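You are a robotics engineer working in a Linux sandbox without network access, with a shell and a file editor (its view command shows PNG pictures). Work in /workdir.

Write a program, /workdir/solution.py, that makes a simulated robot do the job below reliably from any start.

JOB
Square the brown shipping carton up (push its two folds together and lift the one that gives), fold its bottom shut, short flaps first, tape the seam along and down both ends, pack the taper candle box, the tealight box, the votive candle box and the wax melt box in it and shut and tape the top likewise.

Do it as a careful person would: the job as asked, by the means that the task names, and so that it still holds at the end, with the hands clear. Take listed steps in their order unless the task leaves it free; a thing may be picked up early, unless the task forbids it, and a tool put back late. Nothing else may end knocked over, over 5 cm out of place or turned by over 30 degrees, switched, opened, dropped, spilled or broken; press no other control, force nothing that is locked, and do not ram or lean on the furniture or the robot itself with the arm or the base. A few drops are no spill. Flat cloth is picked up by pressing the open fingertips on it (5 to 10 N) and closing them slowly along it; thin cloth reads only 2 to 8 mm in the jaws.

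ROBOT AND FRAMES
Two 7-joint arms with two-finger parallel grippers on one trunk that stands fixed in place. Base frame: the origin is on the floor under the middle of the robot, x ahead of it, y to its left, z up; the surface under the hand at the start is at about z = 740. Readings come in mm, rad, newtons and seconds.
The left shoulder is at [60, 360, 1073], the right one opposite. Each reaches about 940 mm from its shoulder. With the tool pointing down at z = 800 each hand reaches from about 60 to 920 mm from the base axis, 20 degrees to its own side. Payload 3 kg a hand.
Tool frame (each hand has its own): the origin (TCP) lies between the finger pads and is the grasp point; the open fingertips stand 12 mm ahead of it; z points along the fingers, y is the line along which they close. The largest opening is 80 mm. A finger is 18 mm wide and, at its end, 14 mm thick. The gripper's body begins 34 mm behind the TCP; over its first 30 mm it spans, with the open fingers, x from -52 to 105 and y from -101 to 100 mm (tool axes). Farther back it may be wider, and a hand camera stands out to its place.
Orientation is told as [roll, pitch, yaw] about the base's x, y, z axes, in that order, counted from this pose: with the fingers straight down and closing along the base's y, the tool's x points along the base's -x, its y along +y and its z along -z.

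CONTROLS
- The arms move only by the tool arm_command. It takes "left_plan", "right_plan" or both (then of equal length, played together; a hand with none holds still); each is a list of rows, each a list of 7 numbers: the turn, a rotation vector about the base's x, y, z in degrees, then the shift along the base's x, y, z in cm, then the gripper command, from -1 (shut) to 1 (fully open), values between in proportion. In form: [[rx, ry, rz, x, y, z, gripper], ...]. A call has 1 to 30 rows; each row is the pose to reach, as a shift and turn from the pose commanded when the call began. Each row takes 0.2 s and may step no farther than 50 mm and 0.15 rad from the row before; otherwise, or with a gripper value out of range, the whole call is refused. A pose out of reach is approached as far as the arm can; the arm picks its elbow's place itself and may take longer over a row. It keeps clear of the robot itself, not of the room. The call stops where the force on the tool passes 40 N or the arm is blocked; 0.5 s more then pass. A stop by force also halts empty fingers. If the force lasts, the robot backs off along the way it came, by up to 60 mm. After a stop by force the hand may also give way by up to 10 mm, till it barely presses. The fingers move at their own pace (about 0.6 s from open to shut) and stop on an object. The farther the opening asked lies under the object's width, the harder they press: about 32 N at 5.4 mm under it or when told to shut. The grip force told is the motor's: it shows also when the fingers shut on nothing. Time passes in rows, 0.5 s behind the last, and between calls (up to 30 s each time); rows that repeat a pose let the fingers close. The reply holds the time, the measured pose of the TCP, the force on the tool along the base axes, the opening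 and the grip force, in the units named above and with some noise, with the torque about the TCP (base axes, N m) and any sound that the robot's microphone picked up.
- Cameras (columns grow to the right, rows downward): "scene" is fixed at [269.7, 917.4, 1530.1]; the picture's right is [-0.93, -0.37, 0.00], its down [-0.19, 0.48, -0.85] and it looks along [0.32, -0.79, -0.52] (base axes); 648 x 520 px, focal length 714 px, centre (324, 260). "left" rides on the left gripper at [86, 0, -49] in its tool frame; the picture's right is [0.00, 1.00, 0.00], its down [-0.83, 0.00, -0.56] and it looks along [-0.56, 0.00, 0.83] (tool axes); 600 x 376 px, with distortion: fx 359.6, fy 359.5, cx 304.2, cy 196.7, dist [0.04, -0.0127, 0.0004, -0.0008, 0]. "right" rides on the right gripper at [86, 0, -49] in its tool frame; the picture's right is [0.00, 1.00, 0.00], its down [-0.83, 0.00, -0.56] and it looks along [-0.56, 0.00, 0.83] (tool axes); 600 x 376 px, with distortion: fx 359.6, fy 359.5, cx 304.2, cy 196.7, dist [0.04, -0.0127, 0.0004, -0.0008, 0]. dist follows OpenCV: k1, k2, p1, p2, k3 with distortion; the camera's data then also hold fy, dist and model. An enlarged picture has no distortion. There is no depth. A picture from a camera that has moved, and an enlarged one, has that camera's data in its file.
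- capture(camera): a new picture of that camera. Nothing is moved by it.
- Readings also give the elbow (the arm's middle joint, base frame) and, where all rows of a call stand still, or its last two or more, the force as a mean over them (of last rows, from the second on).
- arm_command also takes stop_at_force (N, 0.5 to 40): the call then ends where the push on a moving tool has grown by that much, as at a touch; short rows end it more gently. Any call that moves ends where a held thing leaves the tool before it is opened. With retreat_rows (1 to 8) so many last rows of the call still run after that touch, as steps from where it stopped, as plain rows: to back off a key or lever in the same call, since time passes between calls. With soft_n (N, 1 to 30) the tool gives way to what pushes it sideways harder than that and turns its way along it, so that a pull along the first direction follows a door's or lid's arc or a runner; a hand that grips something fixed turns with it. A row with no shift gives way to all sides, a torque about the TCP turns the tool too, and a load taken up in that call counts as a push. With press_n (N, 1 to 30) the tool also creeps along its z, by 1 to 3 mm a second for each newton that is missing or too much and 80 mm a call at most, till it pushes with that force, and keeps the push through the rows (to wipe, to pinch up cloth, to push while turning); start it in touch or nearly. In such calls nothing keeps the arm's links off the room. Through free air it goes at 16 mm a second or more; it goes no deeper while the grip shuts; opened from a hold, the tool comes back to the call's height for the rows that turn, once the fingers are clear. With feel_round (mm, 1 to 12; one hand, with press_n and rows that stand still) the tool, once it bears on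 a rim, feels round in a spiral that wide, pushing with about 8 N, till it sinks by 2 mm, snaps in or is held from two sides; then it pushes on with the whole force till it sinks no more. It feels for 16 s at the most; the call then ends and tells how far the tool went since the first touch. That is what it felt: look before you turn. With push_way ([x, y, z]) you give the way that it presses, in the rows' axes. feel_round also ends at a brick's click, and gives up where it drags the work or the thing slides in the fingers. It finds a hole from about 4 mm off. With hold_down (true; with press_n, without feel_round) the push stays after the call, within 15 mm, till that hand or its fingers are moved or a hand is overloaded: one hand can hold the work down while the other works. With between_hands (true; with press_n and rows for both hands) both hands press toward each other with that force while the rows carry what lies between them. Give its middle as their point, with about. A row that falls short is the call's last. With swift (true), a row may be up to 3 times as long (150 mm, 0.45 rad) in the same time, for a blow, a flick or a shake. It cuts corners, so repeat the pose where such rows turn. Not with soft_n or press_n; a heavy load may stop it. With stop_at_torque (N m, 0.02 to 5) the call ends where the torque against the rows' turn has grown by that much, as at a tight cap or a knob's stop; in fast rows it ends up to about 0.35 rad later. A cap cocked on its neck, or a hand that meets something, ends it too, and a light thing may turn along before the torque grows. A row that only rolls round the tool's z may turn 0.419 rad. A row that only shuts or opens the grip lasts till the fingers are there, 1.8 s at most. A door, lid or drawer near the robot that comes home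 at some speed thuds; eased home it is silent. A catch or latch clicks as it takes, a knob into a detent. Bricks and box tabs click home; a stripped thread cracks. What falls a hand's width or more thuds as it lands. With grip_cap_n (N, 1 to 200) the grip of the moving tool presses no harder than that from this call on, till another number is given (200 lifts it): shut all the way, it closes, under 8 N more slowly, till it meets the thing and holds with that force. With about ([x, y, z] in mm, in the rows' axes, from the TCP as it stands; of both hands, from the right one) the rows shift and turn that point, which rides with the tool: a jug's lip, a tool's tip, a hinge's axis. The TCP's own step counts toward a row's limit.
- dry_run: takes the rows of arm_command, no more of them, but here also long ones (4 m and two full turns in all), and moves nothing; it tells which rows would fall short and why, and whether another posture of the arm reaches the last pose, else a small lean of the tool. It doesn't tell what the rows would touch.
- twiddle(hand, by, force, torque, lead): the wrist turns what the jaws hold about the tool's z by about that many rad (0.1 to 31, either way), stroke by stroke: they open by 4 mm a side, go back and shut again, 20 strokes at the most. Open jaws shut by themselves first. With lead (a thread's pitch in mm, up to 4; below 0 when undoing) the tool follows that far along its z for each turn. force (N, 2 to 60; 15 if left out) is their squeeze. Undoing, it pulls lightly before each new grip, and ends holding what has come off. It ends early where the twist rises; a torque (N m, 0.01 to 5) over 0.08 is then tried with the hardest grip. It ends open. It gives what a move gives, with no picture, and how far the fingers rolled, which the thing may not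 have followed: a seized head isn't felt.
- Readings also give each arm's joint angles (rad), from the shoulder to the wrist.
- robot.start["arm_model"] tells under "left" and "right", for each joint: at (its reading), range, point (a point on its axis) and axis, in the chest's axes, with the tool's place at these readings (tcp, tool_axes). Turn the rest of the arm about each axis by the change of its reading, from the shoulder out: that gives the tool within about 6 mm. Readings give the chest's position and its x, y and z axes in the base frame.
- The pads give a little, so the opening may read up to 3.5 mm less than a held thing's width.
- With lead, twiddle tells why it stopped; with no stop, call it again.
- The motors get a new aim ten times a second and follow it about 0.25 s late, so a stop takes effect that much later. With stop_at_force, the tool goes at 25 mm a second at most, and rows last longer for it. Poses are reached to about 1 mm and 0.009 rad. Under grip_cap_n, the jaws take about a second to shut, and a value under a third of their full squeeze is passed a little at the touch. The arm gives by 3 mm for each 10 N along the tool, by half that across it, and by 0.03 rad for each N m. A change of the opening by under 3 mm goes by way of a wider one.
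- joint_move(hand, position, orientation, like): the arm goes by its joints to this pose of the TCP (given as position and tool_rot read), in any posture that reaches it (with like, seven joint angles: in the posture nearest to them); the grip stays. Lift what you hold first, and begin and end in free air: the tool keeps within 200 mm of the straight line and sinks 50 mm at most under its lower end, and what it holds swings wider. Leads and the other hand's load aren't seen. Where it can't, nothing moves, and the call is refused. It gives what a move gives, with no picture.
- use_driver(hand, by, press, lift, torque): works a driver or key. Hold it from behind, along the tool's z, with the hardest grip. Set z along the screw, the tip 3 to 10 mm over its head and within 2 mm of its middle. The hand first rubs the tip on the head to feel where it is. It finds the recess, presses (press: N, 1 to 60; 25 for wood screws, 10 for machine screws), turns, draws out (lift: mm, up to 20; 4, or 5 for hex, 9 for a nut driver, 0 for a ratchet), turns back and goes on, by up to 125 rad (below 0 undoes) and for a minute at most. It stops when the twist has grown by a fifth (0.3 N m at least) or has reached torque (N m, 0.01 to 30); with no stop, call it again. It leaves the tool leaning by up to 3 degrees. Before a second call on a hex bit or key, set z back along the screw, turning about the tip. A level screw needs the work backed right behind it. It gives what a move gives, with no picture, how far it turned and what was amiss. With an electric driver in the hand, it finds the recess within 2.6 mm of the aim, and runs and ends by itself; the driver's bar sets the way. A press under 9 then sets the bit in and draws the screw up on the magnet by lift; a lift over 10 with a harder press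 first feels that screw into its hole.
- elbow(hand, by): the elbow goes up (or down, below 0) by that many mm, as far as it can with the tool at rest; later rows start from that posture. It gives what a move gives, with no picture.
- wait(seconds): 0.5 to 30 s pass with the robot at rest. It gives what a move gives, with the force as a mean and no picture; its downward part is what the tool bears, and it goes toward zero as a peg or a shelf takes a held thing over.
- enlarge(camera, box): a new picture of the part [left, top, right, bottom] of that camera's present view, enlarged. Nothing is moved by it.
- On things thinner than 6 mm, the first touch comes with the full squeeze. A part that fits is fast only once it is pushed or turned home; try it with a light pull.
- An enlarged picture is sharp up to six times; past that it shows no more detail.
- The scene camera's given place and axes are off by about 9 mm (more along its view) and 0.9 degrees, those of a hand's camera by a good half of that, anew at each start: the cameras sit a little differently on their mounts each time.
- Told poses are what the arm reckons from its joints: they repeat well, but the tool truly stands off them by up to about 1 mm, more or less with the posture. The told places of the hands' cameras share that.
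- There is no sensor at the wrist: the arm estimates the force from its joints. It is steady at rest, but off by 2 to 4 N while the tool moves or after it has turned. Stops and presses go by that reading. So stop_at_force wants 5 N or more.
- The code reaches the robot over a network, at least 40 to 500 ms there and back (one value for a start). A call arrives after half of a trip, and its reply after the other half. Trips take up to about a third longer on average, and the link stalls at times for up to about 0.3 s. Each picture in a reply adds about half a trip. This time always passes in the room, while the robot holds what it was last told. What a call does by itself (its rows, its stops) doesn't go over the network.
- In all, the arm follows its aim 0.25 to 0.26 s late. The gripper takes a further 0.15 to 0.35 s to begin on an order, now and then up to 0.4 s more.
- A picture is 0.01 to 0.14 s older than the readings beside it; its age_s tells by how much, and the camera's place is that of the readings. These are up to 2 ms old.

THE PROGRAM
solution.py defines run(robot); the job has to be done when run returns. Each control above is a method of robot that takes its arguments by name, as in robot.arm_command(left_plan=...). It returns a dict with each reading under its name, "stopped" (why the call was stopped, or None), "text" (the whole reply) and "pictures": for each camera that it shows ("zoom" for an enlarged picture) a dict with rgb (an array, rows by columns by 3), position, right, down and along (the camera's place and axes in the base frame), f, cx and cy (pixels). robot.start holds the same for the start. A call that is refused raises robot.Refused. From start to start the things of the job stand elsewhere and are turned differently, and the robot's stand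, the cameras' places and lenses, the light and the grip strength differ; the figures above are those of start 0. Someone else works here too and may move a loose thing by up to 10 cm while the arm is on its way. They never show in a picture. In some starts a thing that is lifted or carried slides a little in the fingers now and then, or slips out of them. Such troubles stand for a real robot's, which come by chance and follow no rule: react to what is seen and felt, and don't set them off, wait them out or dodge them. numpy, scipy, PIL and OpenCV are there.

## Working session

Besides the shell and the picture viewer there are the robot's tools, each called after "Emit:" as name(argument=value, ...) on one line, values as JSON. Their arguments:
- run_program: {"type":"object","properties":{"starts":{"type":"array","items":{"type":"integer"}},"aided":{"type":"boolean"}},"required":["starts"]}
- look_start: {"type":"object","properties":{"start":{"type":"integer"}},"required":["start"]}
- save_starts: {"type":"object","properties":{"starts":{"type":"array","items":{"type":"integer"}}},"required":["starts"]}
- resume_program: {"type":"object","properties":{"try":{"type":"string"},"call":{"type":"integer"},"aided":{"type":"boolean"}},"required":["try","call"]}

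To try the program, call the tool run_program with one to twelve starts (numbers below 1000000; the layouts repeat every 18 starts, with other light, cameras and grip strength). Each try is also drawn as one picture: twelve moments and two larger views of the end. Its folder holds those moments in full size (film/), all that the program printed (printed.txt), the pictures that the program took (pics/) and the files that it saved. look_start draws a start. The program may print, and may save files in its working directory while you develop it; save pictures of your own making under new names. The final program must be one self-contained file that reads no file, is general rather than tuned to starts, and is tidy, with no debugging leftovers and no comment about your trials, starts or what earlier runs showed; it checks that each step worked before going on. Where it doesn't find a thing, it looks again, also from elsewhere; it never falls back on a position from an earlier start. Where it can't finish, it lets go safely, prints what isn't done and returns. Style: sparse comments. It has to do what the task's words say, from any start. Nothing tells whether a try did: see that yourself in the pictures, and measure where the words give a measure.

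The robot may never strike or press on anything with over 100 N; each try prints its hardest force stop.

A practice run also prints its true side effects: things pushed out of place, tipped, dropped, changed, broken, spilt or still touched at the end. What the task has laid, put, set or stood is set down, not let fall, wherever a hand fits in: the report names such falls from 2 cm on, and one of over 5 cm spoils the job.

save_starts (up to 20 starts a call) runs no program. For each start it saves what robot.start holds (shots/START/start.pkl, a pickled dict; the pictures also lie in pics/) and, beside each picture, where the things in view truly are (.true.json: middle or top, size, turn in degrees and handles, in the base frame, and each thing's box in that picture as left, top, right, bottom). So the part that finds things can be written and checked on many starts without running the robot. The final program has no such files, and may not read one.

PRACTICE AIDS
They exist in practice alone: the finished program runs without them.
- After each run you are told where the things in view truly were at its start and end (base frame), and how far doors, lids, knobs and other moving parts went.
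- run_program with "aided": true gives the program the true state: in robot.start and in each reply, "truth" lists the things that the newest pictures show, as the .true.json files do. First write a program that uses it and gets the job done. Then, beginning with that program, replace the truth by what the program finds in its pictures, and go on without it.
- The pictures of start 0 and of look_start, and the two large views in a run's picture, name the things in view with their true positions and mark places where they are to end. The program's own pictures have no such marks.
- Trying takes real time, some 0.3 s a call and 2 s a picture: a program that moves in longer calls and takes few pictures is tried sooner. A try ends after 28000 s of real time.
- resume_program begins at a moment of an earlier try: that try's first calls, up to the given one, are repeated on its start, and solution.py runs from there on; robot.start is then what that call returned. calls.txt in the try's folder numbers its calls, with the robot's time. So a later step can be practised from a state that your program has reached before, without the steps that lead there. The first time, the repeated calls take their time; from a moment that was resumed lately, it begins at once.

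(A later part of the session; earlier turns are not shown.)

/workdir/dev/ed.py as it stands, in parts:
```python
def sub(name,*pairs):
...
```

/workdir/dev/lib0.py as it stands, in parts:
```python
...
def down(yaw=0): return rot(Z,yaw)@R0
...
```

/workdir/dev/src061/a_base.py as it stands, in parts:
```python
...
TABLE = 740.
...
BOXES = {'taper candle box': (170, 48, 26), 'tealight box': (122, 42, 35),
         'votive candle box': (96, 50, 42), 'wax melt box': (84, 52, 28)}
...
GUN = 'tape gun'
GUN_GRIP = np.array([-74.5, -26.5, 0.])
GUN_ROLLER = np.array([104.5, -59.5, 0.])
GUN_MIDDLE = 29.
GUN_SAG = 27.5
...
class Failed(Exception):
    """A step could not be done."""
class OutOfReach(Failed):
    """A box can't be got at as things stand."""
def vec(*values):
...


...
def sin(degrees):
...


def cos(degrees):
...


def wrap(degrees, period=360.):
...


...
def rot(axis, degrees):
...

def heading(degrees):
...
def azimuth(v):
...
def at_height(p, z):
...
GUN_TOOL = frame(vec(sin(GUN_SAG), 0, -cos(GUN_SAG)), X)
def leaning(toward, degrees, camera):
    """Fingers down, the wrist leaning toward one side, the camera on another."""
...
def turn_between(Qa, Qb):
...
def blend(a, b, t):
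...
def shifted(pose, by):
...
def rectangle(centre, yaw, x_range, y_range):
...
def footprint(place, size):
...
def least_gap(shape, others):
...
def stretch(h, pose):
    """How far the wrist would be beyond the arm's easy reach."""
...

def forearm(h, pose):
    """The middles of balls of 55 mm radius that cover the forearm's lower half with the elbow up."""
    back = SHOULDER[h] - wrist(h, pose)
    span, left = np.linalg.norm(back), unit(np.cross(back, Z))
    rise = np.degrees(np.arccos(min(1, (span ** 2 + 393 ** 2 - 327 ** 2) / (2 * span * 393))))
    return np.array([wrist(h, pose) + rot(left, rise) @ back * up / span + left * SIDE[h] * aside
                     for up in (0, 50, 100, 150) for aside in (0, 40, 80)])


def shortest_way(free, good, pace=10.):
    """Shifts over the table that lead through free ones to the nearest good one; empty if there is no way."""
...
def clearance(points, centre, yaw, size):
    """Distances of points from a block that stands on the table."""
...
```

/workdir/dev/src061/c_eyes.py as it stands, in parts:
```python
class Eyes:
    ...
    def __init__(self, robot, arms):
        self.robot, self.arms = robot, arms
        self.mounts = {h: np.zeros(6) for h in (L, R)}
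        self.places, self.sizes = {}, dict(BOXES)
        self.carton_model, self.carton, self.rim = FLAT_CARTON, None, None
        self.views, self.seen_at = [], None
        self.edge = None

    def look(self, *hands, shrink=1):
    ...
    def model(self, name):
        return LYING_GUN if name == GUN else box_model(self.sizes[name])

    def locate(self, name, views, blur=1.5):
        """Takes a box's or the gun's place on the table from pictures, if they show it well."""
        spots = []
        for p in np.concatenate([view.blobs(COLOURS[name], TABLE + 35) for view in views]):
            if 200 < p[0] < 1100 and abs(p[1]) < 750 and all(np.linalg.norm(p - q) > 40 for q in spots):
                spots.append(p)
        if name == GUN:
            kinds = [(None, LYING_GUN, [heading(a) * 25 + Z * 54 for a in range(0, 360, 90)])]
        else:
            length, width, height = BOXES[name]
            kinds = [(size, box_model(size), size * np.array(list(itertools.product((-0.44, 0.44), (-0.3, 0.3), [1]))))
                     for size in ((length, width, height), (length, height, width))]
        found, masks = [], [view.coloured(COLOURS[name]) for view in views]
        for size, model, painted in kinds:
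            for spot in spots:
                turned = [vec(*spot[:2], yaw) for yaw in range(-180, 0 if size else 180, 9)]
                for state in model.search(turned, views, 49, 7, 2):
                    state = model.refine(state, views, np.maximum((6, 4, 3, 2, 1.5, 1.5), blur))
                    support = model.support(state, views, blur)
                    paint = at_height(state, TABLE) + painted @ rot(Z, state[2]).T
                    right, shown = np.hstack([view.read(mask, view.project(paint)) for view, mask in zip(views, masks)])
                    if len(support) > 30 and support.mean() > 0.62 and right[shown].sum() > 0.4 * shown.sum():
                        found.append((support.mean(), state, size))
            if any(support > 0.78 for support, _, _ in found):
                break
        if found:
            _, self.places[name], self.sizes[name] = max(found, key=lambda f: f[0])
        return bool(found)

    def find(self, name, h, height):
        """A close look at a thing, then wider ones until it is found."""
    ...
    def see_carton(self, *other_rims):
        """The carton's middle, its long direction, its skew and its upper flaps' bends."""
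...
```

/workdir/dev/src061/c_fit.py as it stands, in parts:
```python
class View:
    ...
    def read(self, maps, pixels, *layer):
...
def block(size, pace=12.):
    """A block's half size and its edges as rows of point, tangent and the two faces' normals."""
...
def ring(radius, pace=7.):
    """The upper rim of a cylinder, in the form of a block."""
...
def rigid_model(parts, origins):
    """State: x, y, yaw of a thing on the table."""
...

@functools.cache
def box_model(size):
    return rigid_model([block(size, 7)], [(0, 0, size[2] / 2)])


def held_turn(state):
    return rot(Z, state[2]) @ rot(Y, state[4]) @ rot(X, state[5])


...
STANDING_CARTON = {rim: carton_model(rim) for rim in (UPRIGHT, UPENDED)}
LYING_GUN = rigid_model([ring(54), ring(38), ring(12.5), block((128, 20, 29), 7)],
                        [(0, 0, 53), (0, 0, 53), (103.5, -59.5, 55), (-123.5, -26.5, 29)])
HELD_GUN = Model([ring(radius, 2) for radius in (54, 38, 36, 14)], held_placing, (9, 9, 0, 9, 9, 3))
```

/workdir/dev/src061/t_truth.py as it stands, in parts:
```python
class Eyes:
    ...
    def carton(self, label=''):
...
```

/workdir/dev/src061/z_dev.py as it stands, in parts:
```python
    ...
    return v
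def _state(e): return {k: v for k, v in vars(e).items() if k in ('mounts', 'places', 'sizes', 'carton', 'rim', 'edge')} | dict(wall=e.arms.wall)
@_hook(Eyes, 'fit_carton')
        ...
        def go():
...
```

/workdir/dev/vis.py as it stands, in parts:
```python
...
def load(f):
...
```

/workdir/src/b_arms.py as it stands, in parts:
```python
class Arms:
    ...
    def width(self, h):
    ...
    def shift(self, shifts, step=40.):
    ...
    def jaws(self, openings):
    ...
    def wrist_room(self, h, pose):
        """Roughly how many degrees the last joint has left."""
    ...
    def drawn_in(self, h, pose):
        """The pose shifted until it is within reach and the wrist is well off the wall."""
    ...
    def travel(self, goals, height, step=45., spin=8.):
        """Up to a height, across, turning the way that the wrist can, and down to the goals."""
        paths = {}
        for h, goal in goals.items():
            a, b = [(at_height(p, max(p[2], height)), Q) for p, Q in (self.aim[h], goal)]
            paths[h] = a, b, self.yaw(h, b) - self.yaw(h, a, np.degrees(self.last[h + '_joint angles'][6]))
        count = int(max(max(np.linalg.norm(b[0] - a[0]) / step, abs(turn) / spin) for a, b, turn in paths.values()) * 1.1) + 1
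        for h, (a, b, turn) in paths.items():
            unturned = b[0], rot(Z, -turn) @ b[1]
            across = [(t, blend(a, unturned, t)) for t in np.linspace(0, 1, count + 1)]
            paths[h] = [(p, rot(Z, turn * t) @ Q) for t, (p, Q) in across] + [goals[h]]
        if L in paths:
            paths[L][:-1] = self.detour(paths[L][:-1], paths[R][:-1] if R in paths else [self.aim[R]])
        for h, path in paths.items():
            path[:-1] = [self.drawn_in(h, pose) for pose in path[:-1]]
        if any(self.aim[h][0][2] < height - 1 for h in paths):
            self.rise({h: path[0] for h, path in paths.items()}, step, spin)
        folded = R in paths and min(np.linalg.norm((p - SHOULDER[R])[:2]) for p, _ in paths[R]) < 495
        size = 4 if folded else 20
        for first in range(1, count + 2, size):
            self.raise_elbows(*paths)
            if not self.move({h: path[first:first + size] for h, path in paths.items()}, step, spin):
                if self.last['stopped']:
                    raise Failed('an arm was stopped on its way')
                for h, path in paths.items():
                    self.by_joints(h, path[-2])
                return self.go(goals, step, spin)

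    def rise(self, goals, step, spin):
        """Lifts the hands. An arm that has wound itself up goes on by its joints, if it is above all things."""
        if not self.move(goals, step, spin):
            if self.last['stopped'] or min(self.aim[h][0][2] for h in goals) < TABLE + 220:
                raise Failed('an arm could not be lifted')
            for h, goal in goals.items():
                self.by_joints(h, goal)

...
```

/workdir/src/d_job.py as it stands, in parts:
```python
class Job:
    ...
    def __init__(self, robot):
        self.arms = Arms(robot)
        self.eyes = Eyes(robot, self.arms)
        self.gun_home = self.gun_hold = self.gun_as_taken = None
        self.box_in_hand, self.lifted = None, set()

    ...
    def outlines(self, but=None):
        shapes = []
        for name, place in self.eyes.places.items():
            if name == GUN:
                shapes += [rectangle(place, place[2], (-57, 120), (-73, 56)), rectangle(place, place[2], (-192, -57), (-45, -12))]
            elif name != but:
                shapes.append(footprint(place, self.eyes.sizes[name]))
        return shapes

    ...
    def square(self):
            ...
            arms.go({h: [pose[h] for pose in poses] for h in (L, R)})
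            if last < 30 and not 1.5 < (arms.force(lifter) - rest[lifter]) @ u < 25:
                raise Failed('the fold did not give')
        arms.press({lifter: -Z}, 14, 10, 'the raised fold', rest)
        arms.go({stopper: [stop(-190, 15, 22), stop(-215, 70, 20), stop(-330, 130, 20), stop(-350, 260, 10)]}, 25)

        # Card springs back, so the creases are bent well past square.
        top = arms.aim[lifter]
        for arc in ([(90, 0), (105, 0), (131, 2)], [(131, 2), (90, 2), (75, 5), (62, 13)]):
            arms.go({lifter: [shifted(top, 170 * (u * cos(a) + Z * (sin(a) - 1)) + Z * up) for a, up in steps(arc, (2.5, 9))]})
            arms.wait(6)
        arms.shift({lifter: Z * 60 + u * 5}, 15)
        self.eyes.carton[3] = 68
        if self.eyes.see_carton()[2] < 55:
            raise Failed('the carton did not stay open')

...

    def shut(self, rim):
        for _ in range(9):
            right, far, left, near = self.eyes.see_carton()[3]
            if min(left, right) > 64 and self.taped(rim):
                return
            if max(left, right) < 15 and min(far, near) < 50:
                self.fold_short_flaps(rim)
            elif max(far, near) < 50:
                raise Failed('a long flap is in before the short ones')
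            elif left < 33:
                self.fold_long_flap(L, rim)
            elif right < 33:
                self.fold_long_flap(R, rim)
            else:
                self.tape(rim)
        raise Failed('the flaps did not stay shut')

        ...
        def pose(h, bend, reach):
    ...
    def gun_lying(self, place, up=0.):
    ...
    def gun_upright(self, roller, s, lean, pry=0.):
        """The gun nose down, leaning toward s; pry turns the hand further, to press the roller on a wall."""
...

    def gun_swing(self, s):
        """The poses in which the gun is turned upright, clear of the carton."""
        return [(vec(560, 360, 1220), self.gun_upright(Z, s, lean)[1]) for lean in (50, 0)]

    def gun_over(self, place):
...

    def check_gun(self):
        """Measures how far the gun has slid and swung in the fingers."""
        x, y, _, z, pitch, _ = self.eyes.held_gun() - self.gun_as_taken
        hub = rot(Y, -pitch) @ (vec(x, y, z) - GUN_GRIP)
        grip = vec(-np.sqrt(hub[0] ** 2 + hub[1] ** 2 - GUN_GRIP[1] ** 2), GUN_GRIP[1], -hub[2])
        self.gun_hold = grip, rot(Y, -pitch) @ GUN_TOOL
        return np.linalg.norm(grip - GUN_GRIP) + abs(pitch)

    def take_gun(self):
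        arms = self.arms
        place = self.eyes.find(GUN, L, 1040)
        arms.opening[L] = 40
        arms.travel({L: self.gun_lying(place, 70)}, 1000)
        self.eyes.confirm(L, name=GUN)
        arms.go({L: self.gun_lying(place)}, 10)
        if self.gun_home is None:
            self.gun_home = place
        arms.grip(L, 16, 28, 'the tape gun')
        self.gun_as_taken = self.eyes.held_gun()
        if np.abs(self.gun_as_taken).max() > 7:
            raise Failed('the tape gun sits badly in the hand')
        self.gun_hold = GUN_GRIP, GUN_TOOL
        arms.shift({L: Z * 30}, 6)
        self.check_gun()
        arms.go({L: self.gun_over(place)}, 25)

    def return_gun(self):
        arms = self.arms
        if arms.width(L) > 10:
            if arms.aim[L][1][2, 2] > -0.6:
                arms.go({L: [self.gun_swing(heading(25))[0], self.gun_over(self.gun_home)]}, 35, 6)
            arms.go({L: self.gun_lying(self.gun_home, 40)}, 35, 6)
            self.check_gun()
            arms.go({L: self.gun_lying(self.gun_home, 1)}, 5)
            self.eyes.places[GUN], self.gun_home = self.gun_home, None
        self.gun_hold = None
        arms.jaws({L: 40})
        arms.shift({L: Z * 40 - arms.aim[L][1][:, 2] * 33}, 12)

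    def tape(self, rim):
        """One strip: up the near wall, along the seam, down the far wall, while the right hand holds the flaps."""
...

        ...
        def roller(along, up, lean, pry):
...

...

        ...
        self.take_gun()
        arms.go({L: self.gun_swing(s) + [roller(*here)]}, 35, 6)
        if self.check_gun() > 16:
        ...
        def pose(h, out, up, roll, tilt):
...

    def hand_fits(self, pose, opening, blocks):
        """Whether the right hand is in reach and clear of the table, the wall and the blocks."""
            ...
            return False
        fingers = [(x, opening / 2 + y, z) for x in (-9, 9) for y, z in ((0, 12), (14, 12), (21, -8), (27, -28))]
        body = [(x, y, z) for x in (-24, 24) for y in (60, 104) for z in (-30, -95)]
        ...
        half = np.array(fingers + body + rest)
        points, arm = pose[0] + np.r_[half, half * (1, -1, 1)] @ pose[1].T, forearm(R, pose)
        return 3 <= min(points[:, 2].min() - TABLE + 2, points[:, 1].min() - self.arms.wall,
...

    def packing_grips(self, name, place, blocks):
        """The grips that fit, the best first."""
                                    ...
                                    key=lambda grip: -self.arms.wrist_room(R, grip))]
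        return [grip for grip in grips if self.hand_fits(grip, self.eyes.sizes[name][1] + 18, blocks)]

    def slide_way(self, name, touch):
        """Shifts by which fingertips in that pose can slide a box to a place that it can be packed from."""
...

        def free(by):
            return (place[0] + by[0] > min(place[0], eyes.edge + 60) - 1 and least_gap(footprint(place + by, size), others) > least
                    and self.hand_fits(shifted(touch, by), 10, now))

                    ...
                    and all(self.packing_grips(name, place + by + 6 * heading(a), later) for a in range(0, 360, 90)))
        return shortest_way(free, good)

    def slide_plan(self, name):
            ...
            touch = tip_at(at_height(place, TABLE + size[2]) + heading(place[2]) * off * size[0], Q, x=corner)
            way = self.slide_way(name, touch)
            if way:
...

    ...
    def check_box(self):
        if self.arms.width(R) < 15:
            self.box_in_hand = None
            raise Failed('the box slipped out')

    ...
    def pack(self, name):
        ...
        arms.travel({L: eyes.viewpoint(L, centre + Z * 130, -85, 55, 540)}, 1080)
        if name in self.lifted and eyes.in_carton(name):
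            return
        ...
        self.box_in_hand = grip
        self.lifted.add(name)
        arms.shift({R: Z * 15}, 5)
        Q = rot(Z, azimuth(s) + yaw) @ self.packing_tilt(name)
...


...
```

```bash
cd /workdir && ./lg 062 26 515 524 l | cut -c1-150; ./lg 062 26 557 569 l | cut -c1-150;  ./lg 062 26 268 300 l | cut -c1-150; ./lg 062 20 382 388 r | cut -c1-150; grep -h -B1 "== taped" runs/06*/dbg.txt | grep " C " | awk '{print $7,$8,$9,$10,$11,$12}' | tr '\n' '|'; ./lg 062 28 96 100 | cut -c1-150; awk '$1>=55 && $1<=135' runs/062_start28/dbg.txt | cut -c1-150; ls runs/062_start26/film
```

```text
515 l [744 169 770] [0 0.48 1.76] [1.1 0.6 6.2] [0.39 0.9 -0.21 1.57 1 0.72 1.25] [341 263 1208] 39.9
516 l [744 170 770] [0 0.48 1.76] [2.6 0.3 5.8] [0.4 0.9 -0.22 1.57 1 0.72 1.25] [341 262 1208] 21.9
519 l [743 169 799] [0 0.48 1.76] [1.2 -0.7 -1.2] [0.4 0.83 -0.23 1.6 0.97 0.75 1.28] [332 264 1226] 21.9
522 l [743 169 1059] [0 0.48 1.76] [-0.5 -1.8 -1.8] [0.49 0.45 -0.39 1.57 0.71 1.09 1.6] [257 289 1324] 21.9
523 l [559 359 1219] [-0.58 -1.01 -0.69] [1.4 -3.6 -6] [0.18 -0.22 -0.5 2.13 1.01 1.45 -1.59] [68 399 1397] 21.9
524 l [329 -32 1111] [-0 -1.08 -1.19] [1 -4.3 -4.3] [0.6 -0.5 0.44 2.64 2.05 0.32 -1.98] [-32 380 1386] 21.9
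557 l [749 130 937] [-1.2 -0.6 -0.22] [-0.9 -1.6 -3.2] [0.03 0.78 0.06 1.51 1.35 1.3 -1.31] [340 346 1241] 24.6
558 l [740 127 1077] [-0.9 -0.88 -0.43] [1 -1.9 -5.7] [0.07 0.46 0.06 1.66 1.29 1.15 -1.43] [272 340 1320] 22.6
559 l [741 127 1076] [-0.9 -0.88 -0.43] [0.7 -1.9 -4.6] [0.07 0.46 0.06 1.66 1.3 1.15 -1.43] [272 340 1320] 22.6
562 l [741 127 1077] [-0.9 -0.88 -0.43] [0.9 -3.6 -4.1] [0.07 0.46 0.06 1.66 1.3 1.15 -1.43] [272 340 1320] 22.6
563 l [741 126 1077] [-0.9 -0.88 -0.43] [0.8 -4.4 -4.2] [0.07 0.46 0.06 1.66 1.3 1.15 -1.43] [272 340 1320] 22.6
564 l [741 126 1076] [-0.9 -0.88 -0.43] [0.4 -4.6 -4.7] [0.07 0.46 0.06 1.66 1.3 1.15 -1.43] [272 340 1320] 22.6
565 l [741 127 1076] [-0.9 -0.88 -0.43] [0.1 -3 -3.8] [0.07 0.46 0.06 1.66 1.3 1.15 -1.43] [272 340 1320] 22.6
566 l [741 127 1077] [-0.9 -0.88 -0.43] [-0.3 -3.1 -3.6] [0.07 0.46 0.06 1.66 1.3 1.15 -1.43] [272 340 1320] 22.6
567 l [605 313 1181] [-1.14 -0.17 0.2] [-0.6 -1.5 -0.1] [-0.17 -0.1 -0.06 2.13 1.2 1.34 -0.6] [109 373 1396] 0.0
568 l [604 314 1181] [-1.14 -0.18 0.2] [-1.2 -2 -0.5] [-0.17 -0.1 -0.06 2.13 1.2 1.34 -0.6] [109 373 1396] 0.0
268 l [334 159 1224] [0 -0.07 -0.61] [2.4 -6.7 2] [0.2 -0.78 0.29 2.35 0.22 1.48 -0.2] [-106 369 1354] 39.9
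279 l [332 5 1034] [0 -0.1 -0.16] [2 -4.5 2] [0.06 -0.45 0.86 2.5 0.34 0.9 0.51] [-31 303 1381] 39.9
280 l [331 5 1034] [0 -0.1 -0.16] [2.2 -4.2 2.1] [0.06 -0.45 0.86 2.5 0.34 0.9 0.51] [-31 303 1381] 39.9
282 l [648 134 1034] [0 -0.1 -2.08] [-0.5 -7.6 0.3] [-0.08 0.32 0.47 1.78 -0.04 1.09 -1.69] [231 336 1350] 39.9
285 l [648 134 1082] [0 -0.1 -2.08] [0.9 -8.1 -0.2] [-0.08 0.28 0.47 1.71 -0.02 1.2 -1.69] [220 335 1357] 39.9
286 l [585 139 1109] [0 -0.1 -1.78] [1.1 -10 -1.3] [-0.09 0.03 0.47 1.94 0.09 1.16 -1.44] [147 331 1386] 39.9
287 l [522 143 1138] [0 -0.09 -1.49] [0.5 -8.6 0] [-0.08 -0.2 0.46 2.1 0.18 1.18 -1.18] [73 324 1397] 39.9
288 l [460 149 1166] [0 -0.08 -1.2] [2.3 -7.9 1.6] [-0.13 -0.44 0.5 2.23 0.28 1.25 -0.94] [-4 312 1390] 39.9
289 l [397 154 1195] [0 -0.08 -0.9] [1.6 -7.2 0.8] [-0.12 -0.67 0.49 2.31 0.34 1.38 -0.66] [-73 305 1366] 39.9
291 l [335 159 1224] [0 -0.07 -0.61] [1.4 -5.6 0.2] [0.26 -0.76 0.25 2.35 0.18 1.47 -0.17] [-101 382 1357] 39.9
292 l [335 158 1224] [-0 -0.07 -0.61] [1.2 -5.4 0] [0.26 -0.76 0.25 2.35 0.18 1.47 -0.17] [-100 382 1357] 39.9
296 l [454 173 1041] [0 -0.52 -1.21] [-1.5 -5.8 2.2] [0.6 -0.44 -0.23 2.71 0.54 0.56 -1.25] [18 412 1393] 80.0
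383 r [816 -157 772] [0 -0 0.78] [-0.2 -1.8 0.1] [0.03 1.25 0.46 0.92 -0.5 1.06 -0.35] [382 -315 1102] 68.0
384 r [816 -157 773] [-0 -0 0.78] [-0.3 -1.6 -0.1] [0.02 1.25 0.46 0.92 -0.5 1.06 -0.35] [382 -315 1102] 49.0
385 r [816 -156 788] [0 -0 0.78] [0.7 -1.1 -2.1] [0.02 1.22 0.46 0.93 -0.49 1.08 -0.34] [381 -317 1112] 49.0
386 r [814 -156 1003] [-0 -0.01 0.78] [0.3 -0.7 -1] [0 0.96 0.54 0.86 -0.44 1.4 -0.37] [359 -316 1197] 0.0
387 r [814 -157 1018] [-0 -0.01 0.78] [-0.7 -0.8 -0.9] [0.02 0.96 0.54 0.81 -0.44 1.44 -0.38] [359 -312 1196] 0.0
388 r [814 -156 1019] [-0 -0.01 0.78] [-0.8 -0.6 -0.7] [0.02 0.96 0.54 0.81 -0.44 1.44 -0.38] [359 -312 1196] 15.0
74. 85. 74. 86.] 0.67 err|86. 84. 84. 86.] 0.60 err|85. 84. 84. 84.] 0.59 err|84. 84. 85. 83.] 0.60 err|73. 88. 83. 82.] 0.63 err|73. 87. 84. 84.] 0.64 err|73. 85. 74. 85.] 0.69 err|73. 83. 73. 83.] 0.68 err|72. 83. 86. 85.] 0.66 err|72. 84. 84. 85.] 0.69 err|73. 83. 73. 83.] 0.66 err|73. 83. 74. 83.] 0.65 err|86. 86. 87. 83.] 0.60 err|73. 83. 82. 84.] 0.65 err|74. 84. 85. 84.] 0.64 err|73. 84. 83. 85.] 0.67 err|73. 83. 72. 84.] 0.69 err|73. 83. 75. 83.] 0.65 err|73. 83. 84. 84.] 0.62 err|72. 85. 85. 86.] 0.63 err|73. 82. 72. 84.] 0.65 err|74. 83. 74. 85.] 0.67 err|73. 83. 73. 85.] 0.68 err|73. 83. 85. 83.] 0.65 err|73. 84. 72. 84.] 0.67 err|73. 83. 86. 93.] 0.61 err|87. 82. 85. 85.] 0.53 err|73. 83. 85. 84.] 0.64 err|73. 83. 73. 83.] 0.65 err|96 l [505 435 1013] [0 -0.18 -1.57] [2.3 -0.4 1.9] [-0.64 -0.21 0.41 2.44 0.31 0.96 -2] [87 339 1398] 39.9
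96 r [504 121 880] [0 0 -0] [-2.4 -2.6 10.7] [0.83 0.55 -0 1.8 0 0.79 0.82] [220 -186 1298] 79.8
97 r [504 122 880] [0 0 -0] [-0.7 -1.7 10] [0.83 0.56 -0 1.8 0 0.79 0.83] [220 -186 1298] 79.8
98 l [505 435 1012] [0 -0.18 -1.57] [2 -0.2 1.7] [-0.64 -0.21 0.41 2.44 0.31 0.96 -2] [87 339 1398] 39.9
98 r [505 -63 927] [0.05 -0 0.01] [-0.3 0.1 3.5] [0.63 0.16 -0.05 2.29 0.08 0.67 0.52] [168 -286 1372] 79.8
99 l [504 435 1020] [0 -0.18 -1.57] [2.4 -0.4 1.1] [-0.64 -0.22 0.41 2.43 0.31 0.98 -2] [83 336 1398] 39.9
100 r [505 -63 1019] [0.04 -0 0.01] [1.1 0.6 -1.7] [0.62 0.01 -0.04 2.21 0.04 0.9 0.55] [131 -314 1388] 79.8
59 C [504.  92. -90.   2.   0.   0.   0.   0.] 0.76 err [-0.1 -0.1 -0.   0. ]
73 press 5 4.3
78 press 5 4.1
85 press 7 4.5
94 press 14 5.8
98 !! stopped in row 29 (right hand): the force on the tool passed its limit at 42 N (the readings are from after the stop); the commanded pose is now
98 FAILED Failed('stopped in row 29 (right hand): the force on the tool passed its limit at 42 N (the readings are from after the stop); the commanded
105 == squaring the carton t 176
116 C [503.  30. -90.  86.   0.   0.   0.   0.] 0.78 err [-0.9 -0.5  0.1  0. ]
116 == standing it bottom up t 187
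131 press 4 8.3
00_0s.png
01_55s.png
02_78s.png
03_131s.png
04_188s.png
05_274s.png
06_341s.png
07_480s.png
08_661s.png
09_870s.png
10_967s.png
11_1127s.png
```

View /workdir/runs/062_start26/film.png

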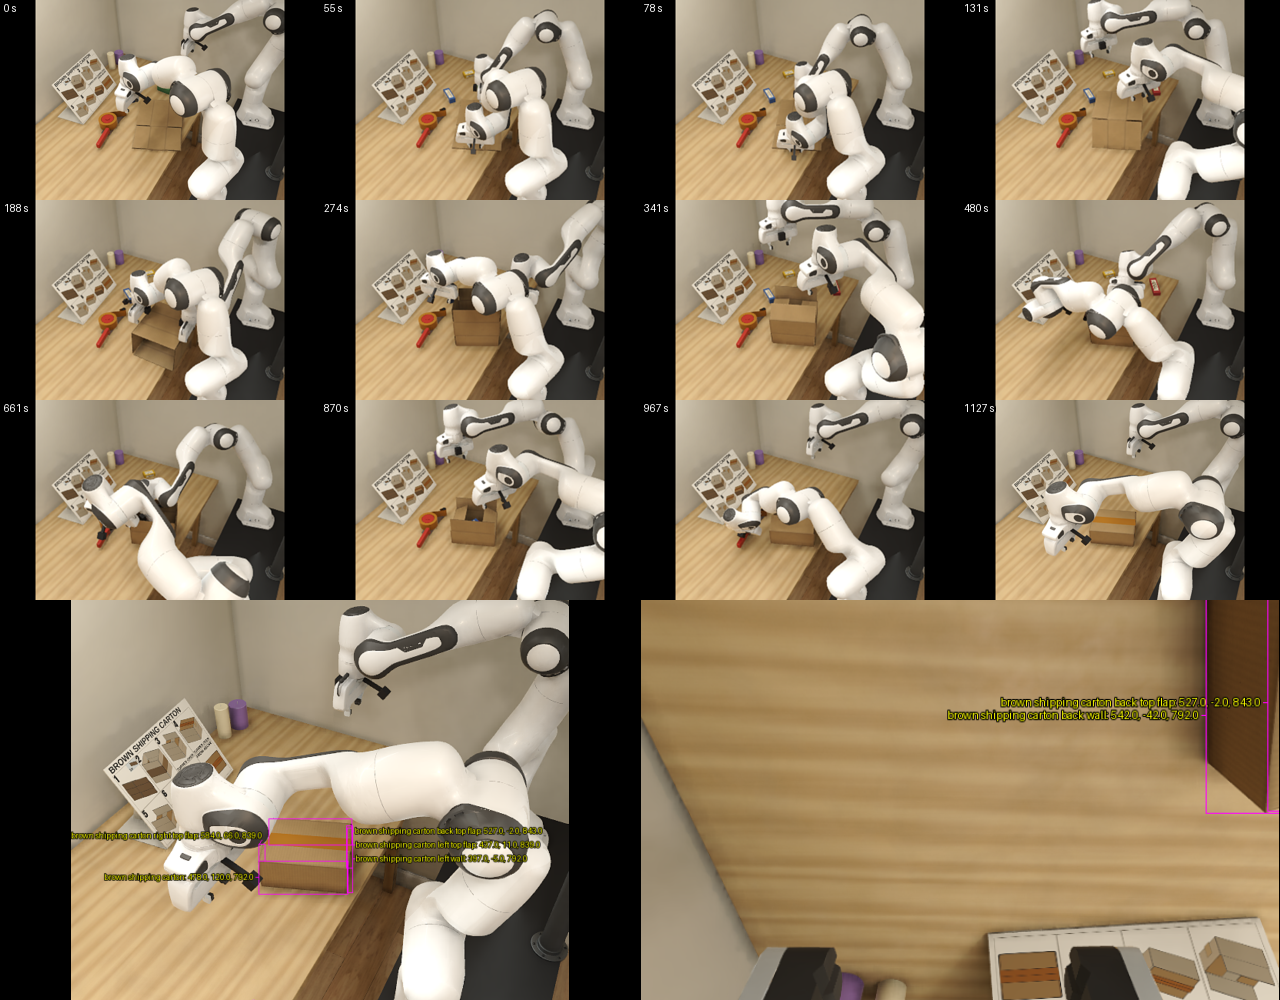

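```bash
cd /workdir && for f in runs/06[012]*/dbg.txt; do echo $(echo $f | cut -d/ -f2) $(grep -B1 -m1 "== standing" $f | head -1 | cut -c1-34) $(grep -m2 " grip " $f | tail -1) $(grep held_gun $f | sed 's/[][]/ /g' | awk '{printf "%d,%d ",$3,$6}'); done; python3 - <<'E'
import json,glob,collections
c=collections.defaultdict(list)
for f in glob.glob('/workdir/shots/*/pics/*.true.json'):
    d=json.load(open(f)); d=d if isinstance(d,list) else d.get('things',d)
    for t in d:
        if 'carton' not in t['name'] or 'leaflet' in t['name']: c[t['name']].append(t.get('centre') or t.get('top'))
import numpy as np
for k,v in c.items(): v=np.array(v); print(k,len(v),v.min(0),v.max(0))
E
python3 mont.py 6 0.4 $(for i in $(seq 0 17); do ls shots/$i/pics/*scene.png; done)
```

```text
060_start13 144 C [628. 66. -89. 66. 0. 249 grip 22.0 43.6 0,0 0,0 0,1 0,1 2,4 1,4 1,3
060_start14 93 C [593. 74. -82. 66. 0. 0 206 grip 22.0 30.0 1,-2 0,-2 0,-1 1,-2 4,0 3,0 7,0 0,-1 0,-1 0,-1 0,0 3,0 3,0 6,1
060_start16 91 C [595. 49. -95. 71. 0. 0 200 grip 21.8 24.4 0,0 0,0 0,0 0,0 3,4 3,3 7,1 0,0 0,0 0,0 0,0 3,2 2,2 6,1
060_start4 92 C [529. 98. -90. 65. 0. 0 201 grip 21.8 22.0 -1,0 -1,0 -1,0 -1,0 2,2 1,2 6,1
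061_start0 68 C [545. 0. -85. 66. 0. 0 201 grip 21.8 32.1 0,-1 0,-1 0,-1 0,-1 3,1 2,1 5,0 0,-1 -1,-1 0,-1 0,-1 2,0 2,0 5,0
061_start1 74 C [398. 12. -81. 67. 0. 0 198 grip 22.1 20.8 0,-2 0,-1 0,-1 0,-1 3,1 2,1 7,0 0,-1 0,-1 0,-1 0,-1 4,1 3,1 8,0
061_start11 95 C [624. -2. -76. 66. 0. 0 225 grip 22.0 37.1 0,-1 0,-1 0,-1 0,-1 2,1 2,1 2,0 0,-2 0,-1 0,-1 0,-1 3,0 3,0 3,-1
061_start12 88 C [511. 187. 89. 66. 0. 0 196 grip 21.8 39.8 -1,0 -1,0 -3,0 -3,0 -2,0 -2,0 0,2 0,1 -1,0 -1,0 -2,0 -1,0 -1,0 0,1 0,0 0,1
062_start20 70 C [530. 48. -90. 65. 0. 0 182 grip 21.8 40.1 -1,0 -1,0 0,0 0,1 1,3 1,3 1,2
062_start21 95 C [ 554. 122. -105. 73. 0 203 grip 22.0 33.9 -1,-1 0,-1 0,-1 0,-1 1,1 1,1 4,0 0,-1 0,-1 0,-1 0,-2 0,-4 2,0 2,-4
062_start23 90 C [595. 36. -84. 66. 0. 0 194 grip 22.0 38.4 0,-2 0,-2 0,-2 -1,-2 1,0 1,0 2,0 0,-2 0,-2 0,-2 0,-2 2,-1 2,-1 3,0
062_start24 70 C [507. 92. -87. 66. 0. 0 187 grip 22.1 23.5 0,-1 0,-2 0,-2 0,-2 3,1 2,1 7,0 0,-1 0,0 0,-1 0,-1 3,1 3,0 7,0
062_start25 95 C [552. 52. -81. 73. 0. 0 204 grip 21.8 43.5 0,0 0,0 0,0 0,0 2,2 2,2 1,1 0,1 0,1 0,2 0,2 1,3 1,3 0,2
062_start26 66 C [489. 26. -67. 66. 0. 0 205 grip 21.9 33.4 0,-2 0,-2 0,-2 -1,-6 3,1 3,1 4,0 0,-1 -1,-1 0,-1 0,-1 2,0 2,0
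062_start27 73 C [ 547. 143. -114. 67. 0 181 grip 21.9 39.9 -2,-1 -2,-1 -1,0 -1,-1 0,0 0,0 0,0 -2,-1 -2,-1 -1,-1 -1,-1 0,0 0,0 -1,-1
062_start28 116 C [503. 30. -90. 86. 0. 227 grip 22.0 24.0 -1,0 -1,0 0,0 0,0 3,3 2,3 7,2 0,0 0,0 0,0 0,0 4,1 3,1 5,-2
taper candle box 54 [ 392. -467.  753.] [682. -30. 753.]
tealight box 54 [ 583. -373.  757.] [901.   4. 757.]
votive candle box 54 [ 443. -456.  761.] [907. -66. 761.]
wax melt box 54 [ 428. -523.  754.] [841. -57. 754.]
red tape gun 39 [683. 138. 769.] [871. 325. 769.]
carton leaflet 3 [982.  67. 873.] [982.  67. 873.]
(1554, 624)
```

View /workdir/v/m.png

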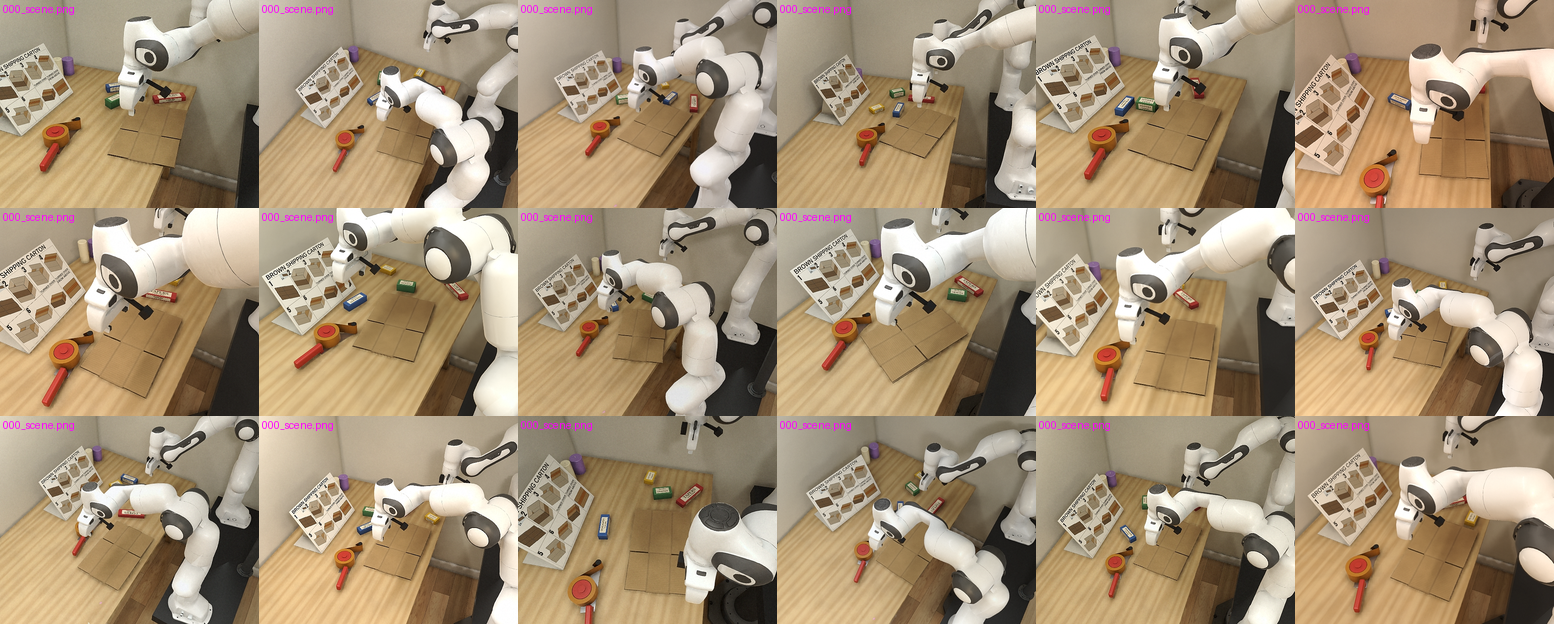

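```bash
cd /workdir && rm -rf dev/src062 && cp -r src dev/src062 && python3 - <<'E'
exec(open('dev/ed.py').read())
sub('a_base',"GUN_MIDDLE = 29.","GUN_BUTT = np.array([-169., -26.5, 0.])\nGUN_MIDDLE = 29.\nRIGHT_SIDE_UP, WRONG_SIDE_UP = (1, 1, 1), (1, -1, 1)")
sub('c_fit',
'''def held_turn(state):''','''@functools.cache
def gun_model(mirror):
    return rigid_model([ring(54), ring(38), ring(12.5), block((128, 20, 29), 7)],
                       np.array([(0, 0, 53), (0, 0, 53), (103.5, -59.5, 55), (-123.5, -26.5, 29)]) * mirror)


def held_turn(state):''',
('LYING_GUN = rigid','HELD_GUN ='),'')
sub('c_eyes',
"self.places, self.sizes = {}, dict(BOXES)","self.places, self.sizes = {}, {**BOXES, GUN: RIGHT_SIDE_UP}",
"return LYING_GUN if name == GUN else box_model(self.sizes[name])","return (gun_model if name == GUN else box_model)(self.sizes[name])",
"            kinds = [(None, LYING_GUN, [heading(a) * 25 + Z * 54 for a in range(0, 360, 90)])]",
"""            kinds = [(mirror, gun_model(mirror), [heading(a) * 25 + Z * 54 for a in range(0, 360, 90)])
                     for mirror in (RIGHT_SIDE_UP, WRONG_SIDE_UP)]""",
"((length, width, height), (length, height, width))]","((length, width, height), (length, height, width), (height, width, length))]",
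"range(-180, 0 if size else 180, 9)","range(-180, 180 if name == GUN else 0, 9)",
"for size, model, painted in kinds:","for size, model, painted in kinds if name in self.handled else kinds[:1]:",
"            if any(support > 0.78 for support, _, _ in found):\n                break\n","",
"        self.views, self.seen_at = [], None\n","        self.views, self.seen_at = [], None\n        self.handled = set()\n",
)
sub('d_job',
"        self.box_in_hand, self.lifted = None, set()","        self.box_in_hand = None",
"        self.lifted.add(name)\n","        eyes.handled.add(name)\n",
"name in self.lifted and","name in eyes.handled and",
"[(90, 0), (105, 0), (131, 2)], [(131, 2), (90, 2), (75, 5), (62, 13)]","[(90, 0), (105, 0), (130, 2)], [(130, 2), (90, 2), (75, 7), (65, 20)]",
"""                shapes += [rectangle(place, place[2], (-57, 120), (-73, 56)), rectangle(place, place[2], (-192, -57), (-45, -12))]
""","""                shapes += [rectangle(place, place[2], x_range, vec(*y_range) * self.eyes.sizes[GUN][1])
                           for x_range, y_range in (((-57, 120), (-73, 56)), ((-192, -57), (-45, -12)))]
""",
"""    def shut(self, rim):
""","""    def shut(self, rim):
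        if self.gun_home is not None:
            self.retrieve_gun()
""",
('    def gun_swing(self, s):','    def check_gun'),
'''    def gun_swing(self):
        """The lowest way on which the gun turns from lying over its place to upright beyond the carton."""
        eyes, blocks = self.eyes, self.blocks(GUN)
        s = heading(eyes.carton[2])
        lying = self.gun_lying(self.gun_home, 30)
        turned = lying[0], rot(Z, azimuth(s) - 120 - self.gun_home[2]) @ lying[1]
        upright = self.gun_upright(at_height(eyes.carton, TABLE + eyes.rim + 60) + s * 185, s, 30)
        balls, radii = (np.array([0 * Z, GUN_ROLLER, GUN_BUTT]) - GUN_GRIP) @ GUN_TOOL, vec(70, 55, 50)

        def raised(pose):
            points = pose[0] + balls @ pose[1].T
            room = np.min([points[:, 2] - TABLE] + [clearance(points, *b) for b in blocks], 0)
            return pose if (room > radii).all() else raised(shifted(pose, Z * 5))

        way = [raised(self.arms.drawn_in(L, blend(a, b, t))) for a, b, count in ((lying, turned, 5), (turned, upright, 28))
               for t in np.linspace(0, 1, count)]
        heights = np.maximum.accumulate([p[2] for p, _ in way[1:] + way[-1:]])
        return [(at_height(p, z), Q) for (p, Q), z in zip(way, heights)]

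''',
"""        arms.go({L: self.gun_over(place)}, 25)
""","",
"""            self.gun_home = place
""","""            self.gun_home = place
        self.eyes.handled.add(GUN)
""",
('            if arms.aim[L][1][2, 2] > -0.6:','            self.check_gun()\n            arms.go({L: self.gun_lying(self.gun_home, 1)}'),
'''            (p, Q), way = arms.aim[L], self.gun_swing()
            way = way[np.argmin([np.linalg.norm(turn_between(Q, pose[1])) for pose in way])::-1]
            height = max(p[2], way[0][0][2] + np.linalg.norm((way[0][0] - p)[:2]) / 4)
            arms.go({L: [(at_height(p, height), Q), *way, self.gun_lying(self.gun_home, 30)]}, 25, 6)
''',
'''    def tape(self, rim):''','''    def retrieve_gun(self):
        """Puts a gun that has slipped out back in its place."""
        self.eyes.see_carton()
        place = self.eyes.find(GUN, L, 1040)
        off = place - self.gun_home
        if self.eyes.sizes[GUN] == WRONG_SIDE_UP or np.linalg.norm(off[:2]) > 45 or not -30 < wrap(off[2]) < 10:
            self.lay_out_gun(place)
        self.take_gun()
        self.return_gun()

    def lay_out_gun(self, place):
        """Hung by its butt in a light grip, the gun swings, and can be laid down right side up however it lay."""
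        arms, eyes = self.arms, self.eyes
        mirror, nose = eyes.sizes[GUN], heading(place[2])
        butt = at_height(place, TABLE + GUN_MIDDLE) + rot(Z, place[2]) @ (GUN_BUTT * mirror)
        grips = [(butt, leaning(-nose, lean, nose * camera)) for lean, camera in ((25, 1), (25, -1), (0, 1), (0, -1), (-20, -1))]
        grip = next((grip for grip in grips if self.hand_fits(L, grip, 44, self.blocks(GUN))), None)
        if grip is None:
            raise OutOfReach('the tape gun is out of reach')
        arms.opening[L] = 44
        arms.travel({L: shifted(grip, Z * 70)}, 1040)
        arms.go({L: grip}, 5, stop_at_force=12)
        arms.grip(L, 16, 28, 'the tape gun')
        self.gun_hanging = np.sign(grip[1][:, 0] @ nose) * mirror[1]
        spot = vec(eyes.edge + 270, 450, -100)
        nose, length = heading(spot[2]), GUN_ROLLER[0] + 12.5 - GUN_BUTT[0]
        butt = at_height(spot, TABLE + 1) + rot(Z, spot[2]) @ GUN_BUTT
        Q = leaning(-nose, 25, nose * self.gun_hanging)
        arc = [(butt + nose * (length * (1 - cos(a)) + a) + Z * (length * sin(a) + GUN_MIDDLE * cos(a)), Q) for a in range(90, -1, -3)]
        blocked = clearance(np.linspace(grip[0], at_height(arc[0][0], TABLE), 20), *self.blocks(GUN)[-1]).min() < 70
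        arms.jaws({L: arms.width(L) - 3})
        arms.travel({L: arc[0]}, TABLE + length + (210 if blocked else 55), 15, 4)
        arms.go({L: arc}, 12)
        arms.jaws({L: 44})
        arms.shift({L: Z * 70}, 15)
        eyes.places[GUN] = spot

    def tape(self, rim):''',
"arms.go({L: self.gun_swing(s) + [roller(*here)]}, 35, 6)","arms.go({L: self.gun_swing() + [roller(170, 85, 30, 0), roller(*here)]}, 25, 6)",
('    def hand_fits(self, pose, opening, blocks):','        fingers = [(x, op'),
'''    def hand_fits(self, h, pose, opening, blocks):
        """Whether a hand is in reach and clear of the table, the wall and the blocks."""
        if stretch(h, pose) > 6 or self.arms.wrist_room(h, pose) < 15:
            return False
''',
"forearm(R, pose)","forearm(h, pose)",
"        return [grip for grip in grips if self.hand_fits(grip, self.eyes.sizes[name][1] + 18, blocks)]",
"        return [grip for grip in grips if not self.on_end(name) and self.hand_fits(R, grip, self.eyes.sizes[name][1] + 18, blocks)]",
"    def packing_grips(self","""    def on_end(self, name):
        return self.eyes.sizes[name][2] == BOXES[name][0]

    def packing_grips(self""",
"self.hand_fits(shifted(touch, by), 10, now))","self.hand_fits(R, shifted(touch, by), 10, now))",
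"""        return shortest_way(free, good)
""","""
        if not self.on_end(name):
            return shortest_way(free, good)
        # Drawn outward from near an edge of its top, a box that stands on end lies down.
        off = (tip_of(touch) - place) @ heading(place[2])
        by = heading(place[2]) * np.sign(off) * (size[0] + size[2]) / 2
        room = least_gap(footprint(place + by, size[::-1]), others)
        return [0 * by, by] if abs(off) > size[0] / 4 and room > 0 and free(0 * by) and free(by) else []
""",
)
s=open('src/d_job.py').read()
s=s.replace("self.gun_hanging","camera")
s=s.replace("        off = (tip_of(touch) - place) @ heading(place[2])\n","").replace("abs(off) > size[0] / 4","abs(off) > 0.25").replace("def slide_way(self, name, touch):","def slide_way(self, name, touch, off):").replace("self.slide_way(name, touch)","self.slide_way(name, touch, off)")
open('src/d_job.py','w').write(s)
sub('b_arms',"raise Failed('an arm could not be lifted')","raise Failed(self.last['stopped'] or 'an arm could not be lifted')","raise Failed('an arm was stopped on its way')","raise Failed(self.last['stopped'])")
E
sed -i "s/'rim', 'edge')} | dict/'rim', 'edge', 'handled')} | dict/" src/z_dev.py; cat dev/fake.py
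```

```text
import sys,traceback; sys.path.insert(0,'/workdir/dev')
from layouts import things
exec(''.join(open(f'/workdir/src/{n}.py').read() for n in ('a_base','b_arms','c_fit','c_eyes','d_job')))
np.set_printoptions(precision=0,suppress=True,linewidth=200)
GUNS={0:(902,140,-79),14:(861,263,-72),2:(770,237,-80),3:(770,237,-80),16:(770,237,-80)}
exec(open('/workdir/dev/known.py').read())
class Rob:
    class Refused(Exception): pass
    def __init__(s):
        s.P={L:(vec(538,153,1020),DOWN),R:(vec(442,-348,1049),DOWN)}; s.w={L:80,R:80}; s.t=0; s.bad={}; s.start=s.rep(); s.n=0
    def rep(s):
        d=dict(clock=s.t,stopped=None,text='')
        for h,(p,Q) in s.P.items():
            d.update({h+'_position':p,h+'_tool_rot':Rotation.from_matrix(Q@DOWN).as_euler('xyz'),h+'_force':vec(0,0,0),h+'_grip_width':s.w[h],h+'_gripper_force':0,h+'_joint angles':[0]*6+[-.785],h+'_elbow':SHOULDER[h]+Z*300})
        return d
    def arm_command(s,left_plan=None,right_plan=None,**k):
        where=[f'{f.name}' for f in traceback.extract_stack() if hasattr(Job,f.name)][-1:]
        for h,plan in((L,left_plan),(R,right_plan)):
            if not plan: continue
            p,Q=s.P[h]; n=len(plan)
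            for r in plan:
                new=p+vec(*r[3:6])*10,Rotation.from_rotvec(r[:3],degrees=True).as_matrix()@Q
                assert np.linalg.norm(new[0]-s.P[h][0])<=50 and np.linalg.norm(turn_between(new[1],s.P[h][1]))<=.15
                s.P[h]=new
                for kind,v in(('far',stretch(h,new)),('wrist',-Arms.wrist_room(Arms,h,new) if new[1][2,2]<-.8 else -1),('wall',WALL+60-min(new[0][1],(new[0]-200*new[1][:,2])[1]))):
                    if v>0: key=(*where,h[0],kind); s.bad[key]=max(s.bad.get(key,0),round(v))
            s.w[h]=max(22,(r[6]+1)*40)
        s.t+=n*.2+.8; s.n+=1; return s.rep()
    def wait(s,seconds): s.t+=seconds+.3; return s.rep()
Arms.press=lambda s,*a:3.; Arms.grip=lambda s,h,*a:s.jaws({h:0}); Arms.at_rest=lambda s:{h:-5*heading(J.eyes.carton[2]) for h in(L,R)}
Eyes.look=lambda s,*h,**k:(s.arms.wait(),[None]*len(h))[1]; Eyes.confirm=lambda *a,**k:None; Eyes.locate=lambda *a:True; Eyes.fit_carton=lambda *a:True; Model.merit=lambda *a:99
Eyes.held_gun=lambda s:np.zeros(6); Eyes.tape_cover=lambda *a:np.ones(3)
Eyes.in_carton=lambda s,n:(s.places.pop(n),1)[1]
def after(n,f):
    old=getattr(Job,n); setattr(Job,n,lambda s,*a:(old(s,*a),f(s.eyes.carton,*a))[0])
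def short(c,rim):
    if rim==UPENDED: c[2]-=7; c[:2]+=(-3,-3)
    c[[5,7]]=62
after('fold_short_flaps',short); after('fold_long_flap',lambda c,h,r:c.__setitem__(6 if h==L else 4,42)); after('tape',lambda c,r:c.__setitem__(slice(4,8),90))
_s=Job.slide
def _sa(s,n):
    print(n[:3],s.eyes.places[n],end=''); _s(s,n); p=s.eyes.places[n]; print('->',p[:2],round(np.degrees(np.arccos(-s.arms.aim[R][1][2,2]))),'LATE '*bool(s.eyes.rim),end=' ')
Job.slide=_sa
import warnings; warnings.simplefilter('ignore')
for lay in map(int,sys.argv[1:]) if sys.argv[1:] else range(18):
    T=things(lay); t=T.get('red tape gun'); WALL=WALLS.get(lay,min(-535,min(T[n]['centre'][1] for n in BOXES)-62))
    def wo(e,v):
        c=T.get('C',dict(centre=(510,182),yaw=89)); e.carton=vec(*c['centre'][:2],c['yaw'],2,0,0,0,0); e.places={n:vec(*T[n]['centre'][:2],T[n]['yaw']) for n in BOXES}
        e.places[GUN]=vec(*(t['centre']+rot(Z,t['yaw'])@vec(36.5,9.6,0))[:2],t['yaw']) if t else vec(*GUNS[lay])
        e.edge=EDGES.get(lay,float(np.interp(c['centre'][0],(400,530,575,630),(240,340,400,440)))); e.arms.wall=WALL
    Eyes.work_out=wo; r=Rob(); J=Job(r); print(lay,end=': ')
    try:
        for what,step in J.plan(): step()
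    except Failed as e: print('FAILED',what,e,end=' ')
    print('t',round(r.t),J.eyes.carton[:3],*['/'.join(k)+f' {v};' for k,v in r.bad.items()])
```

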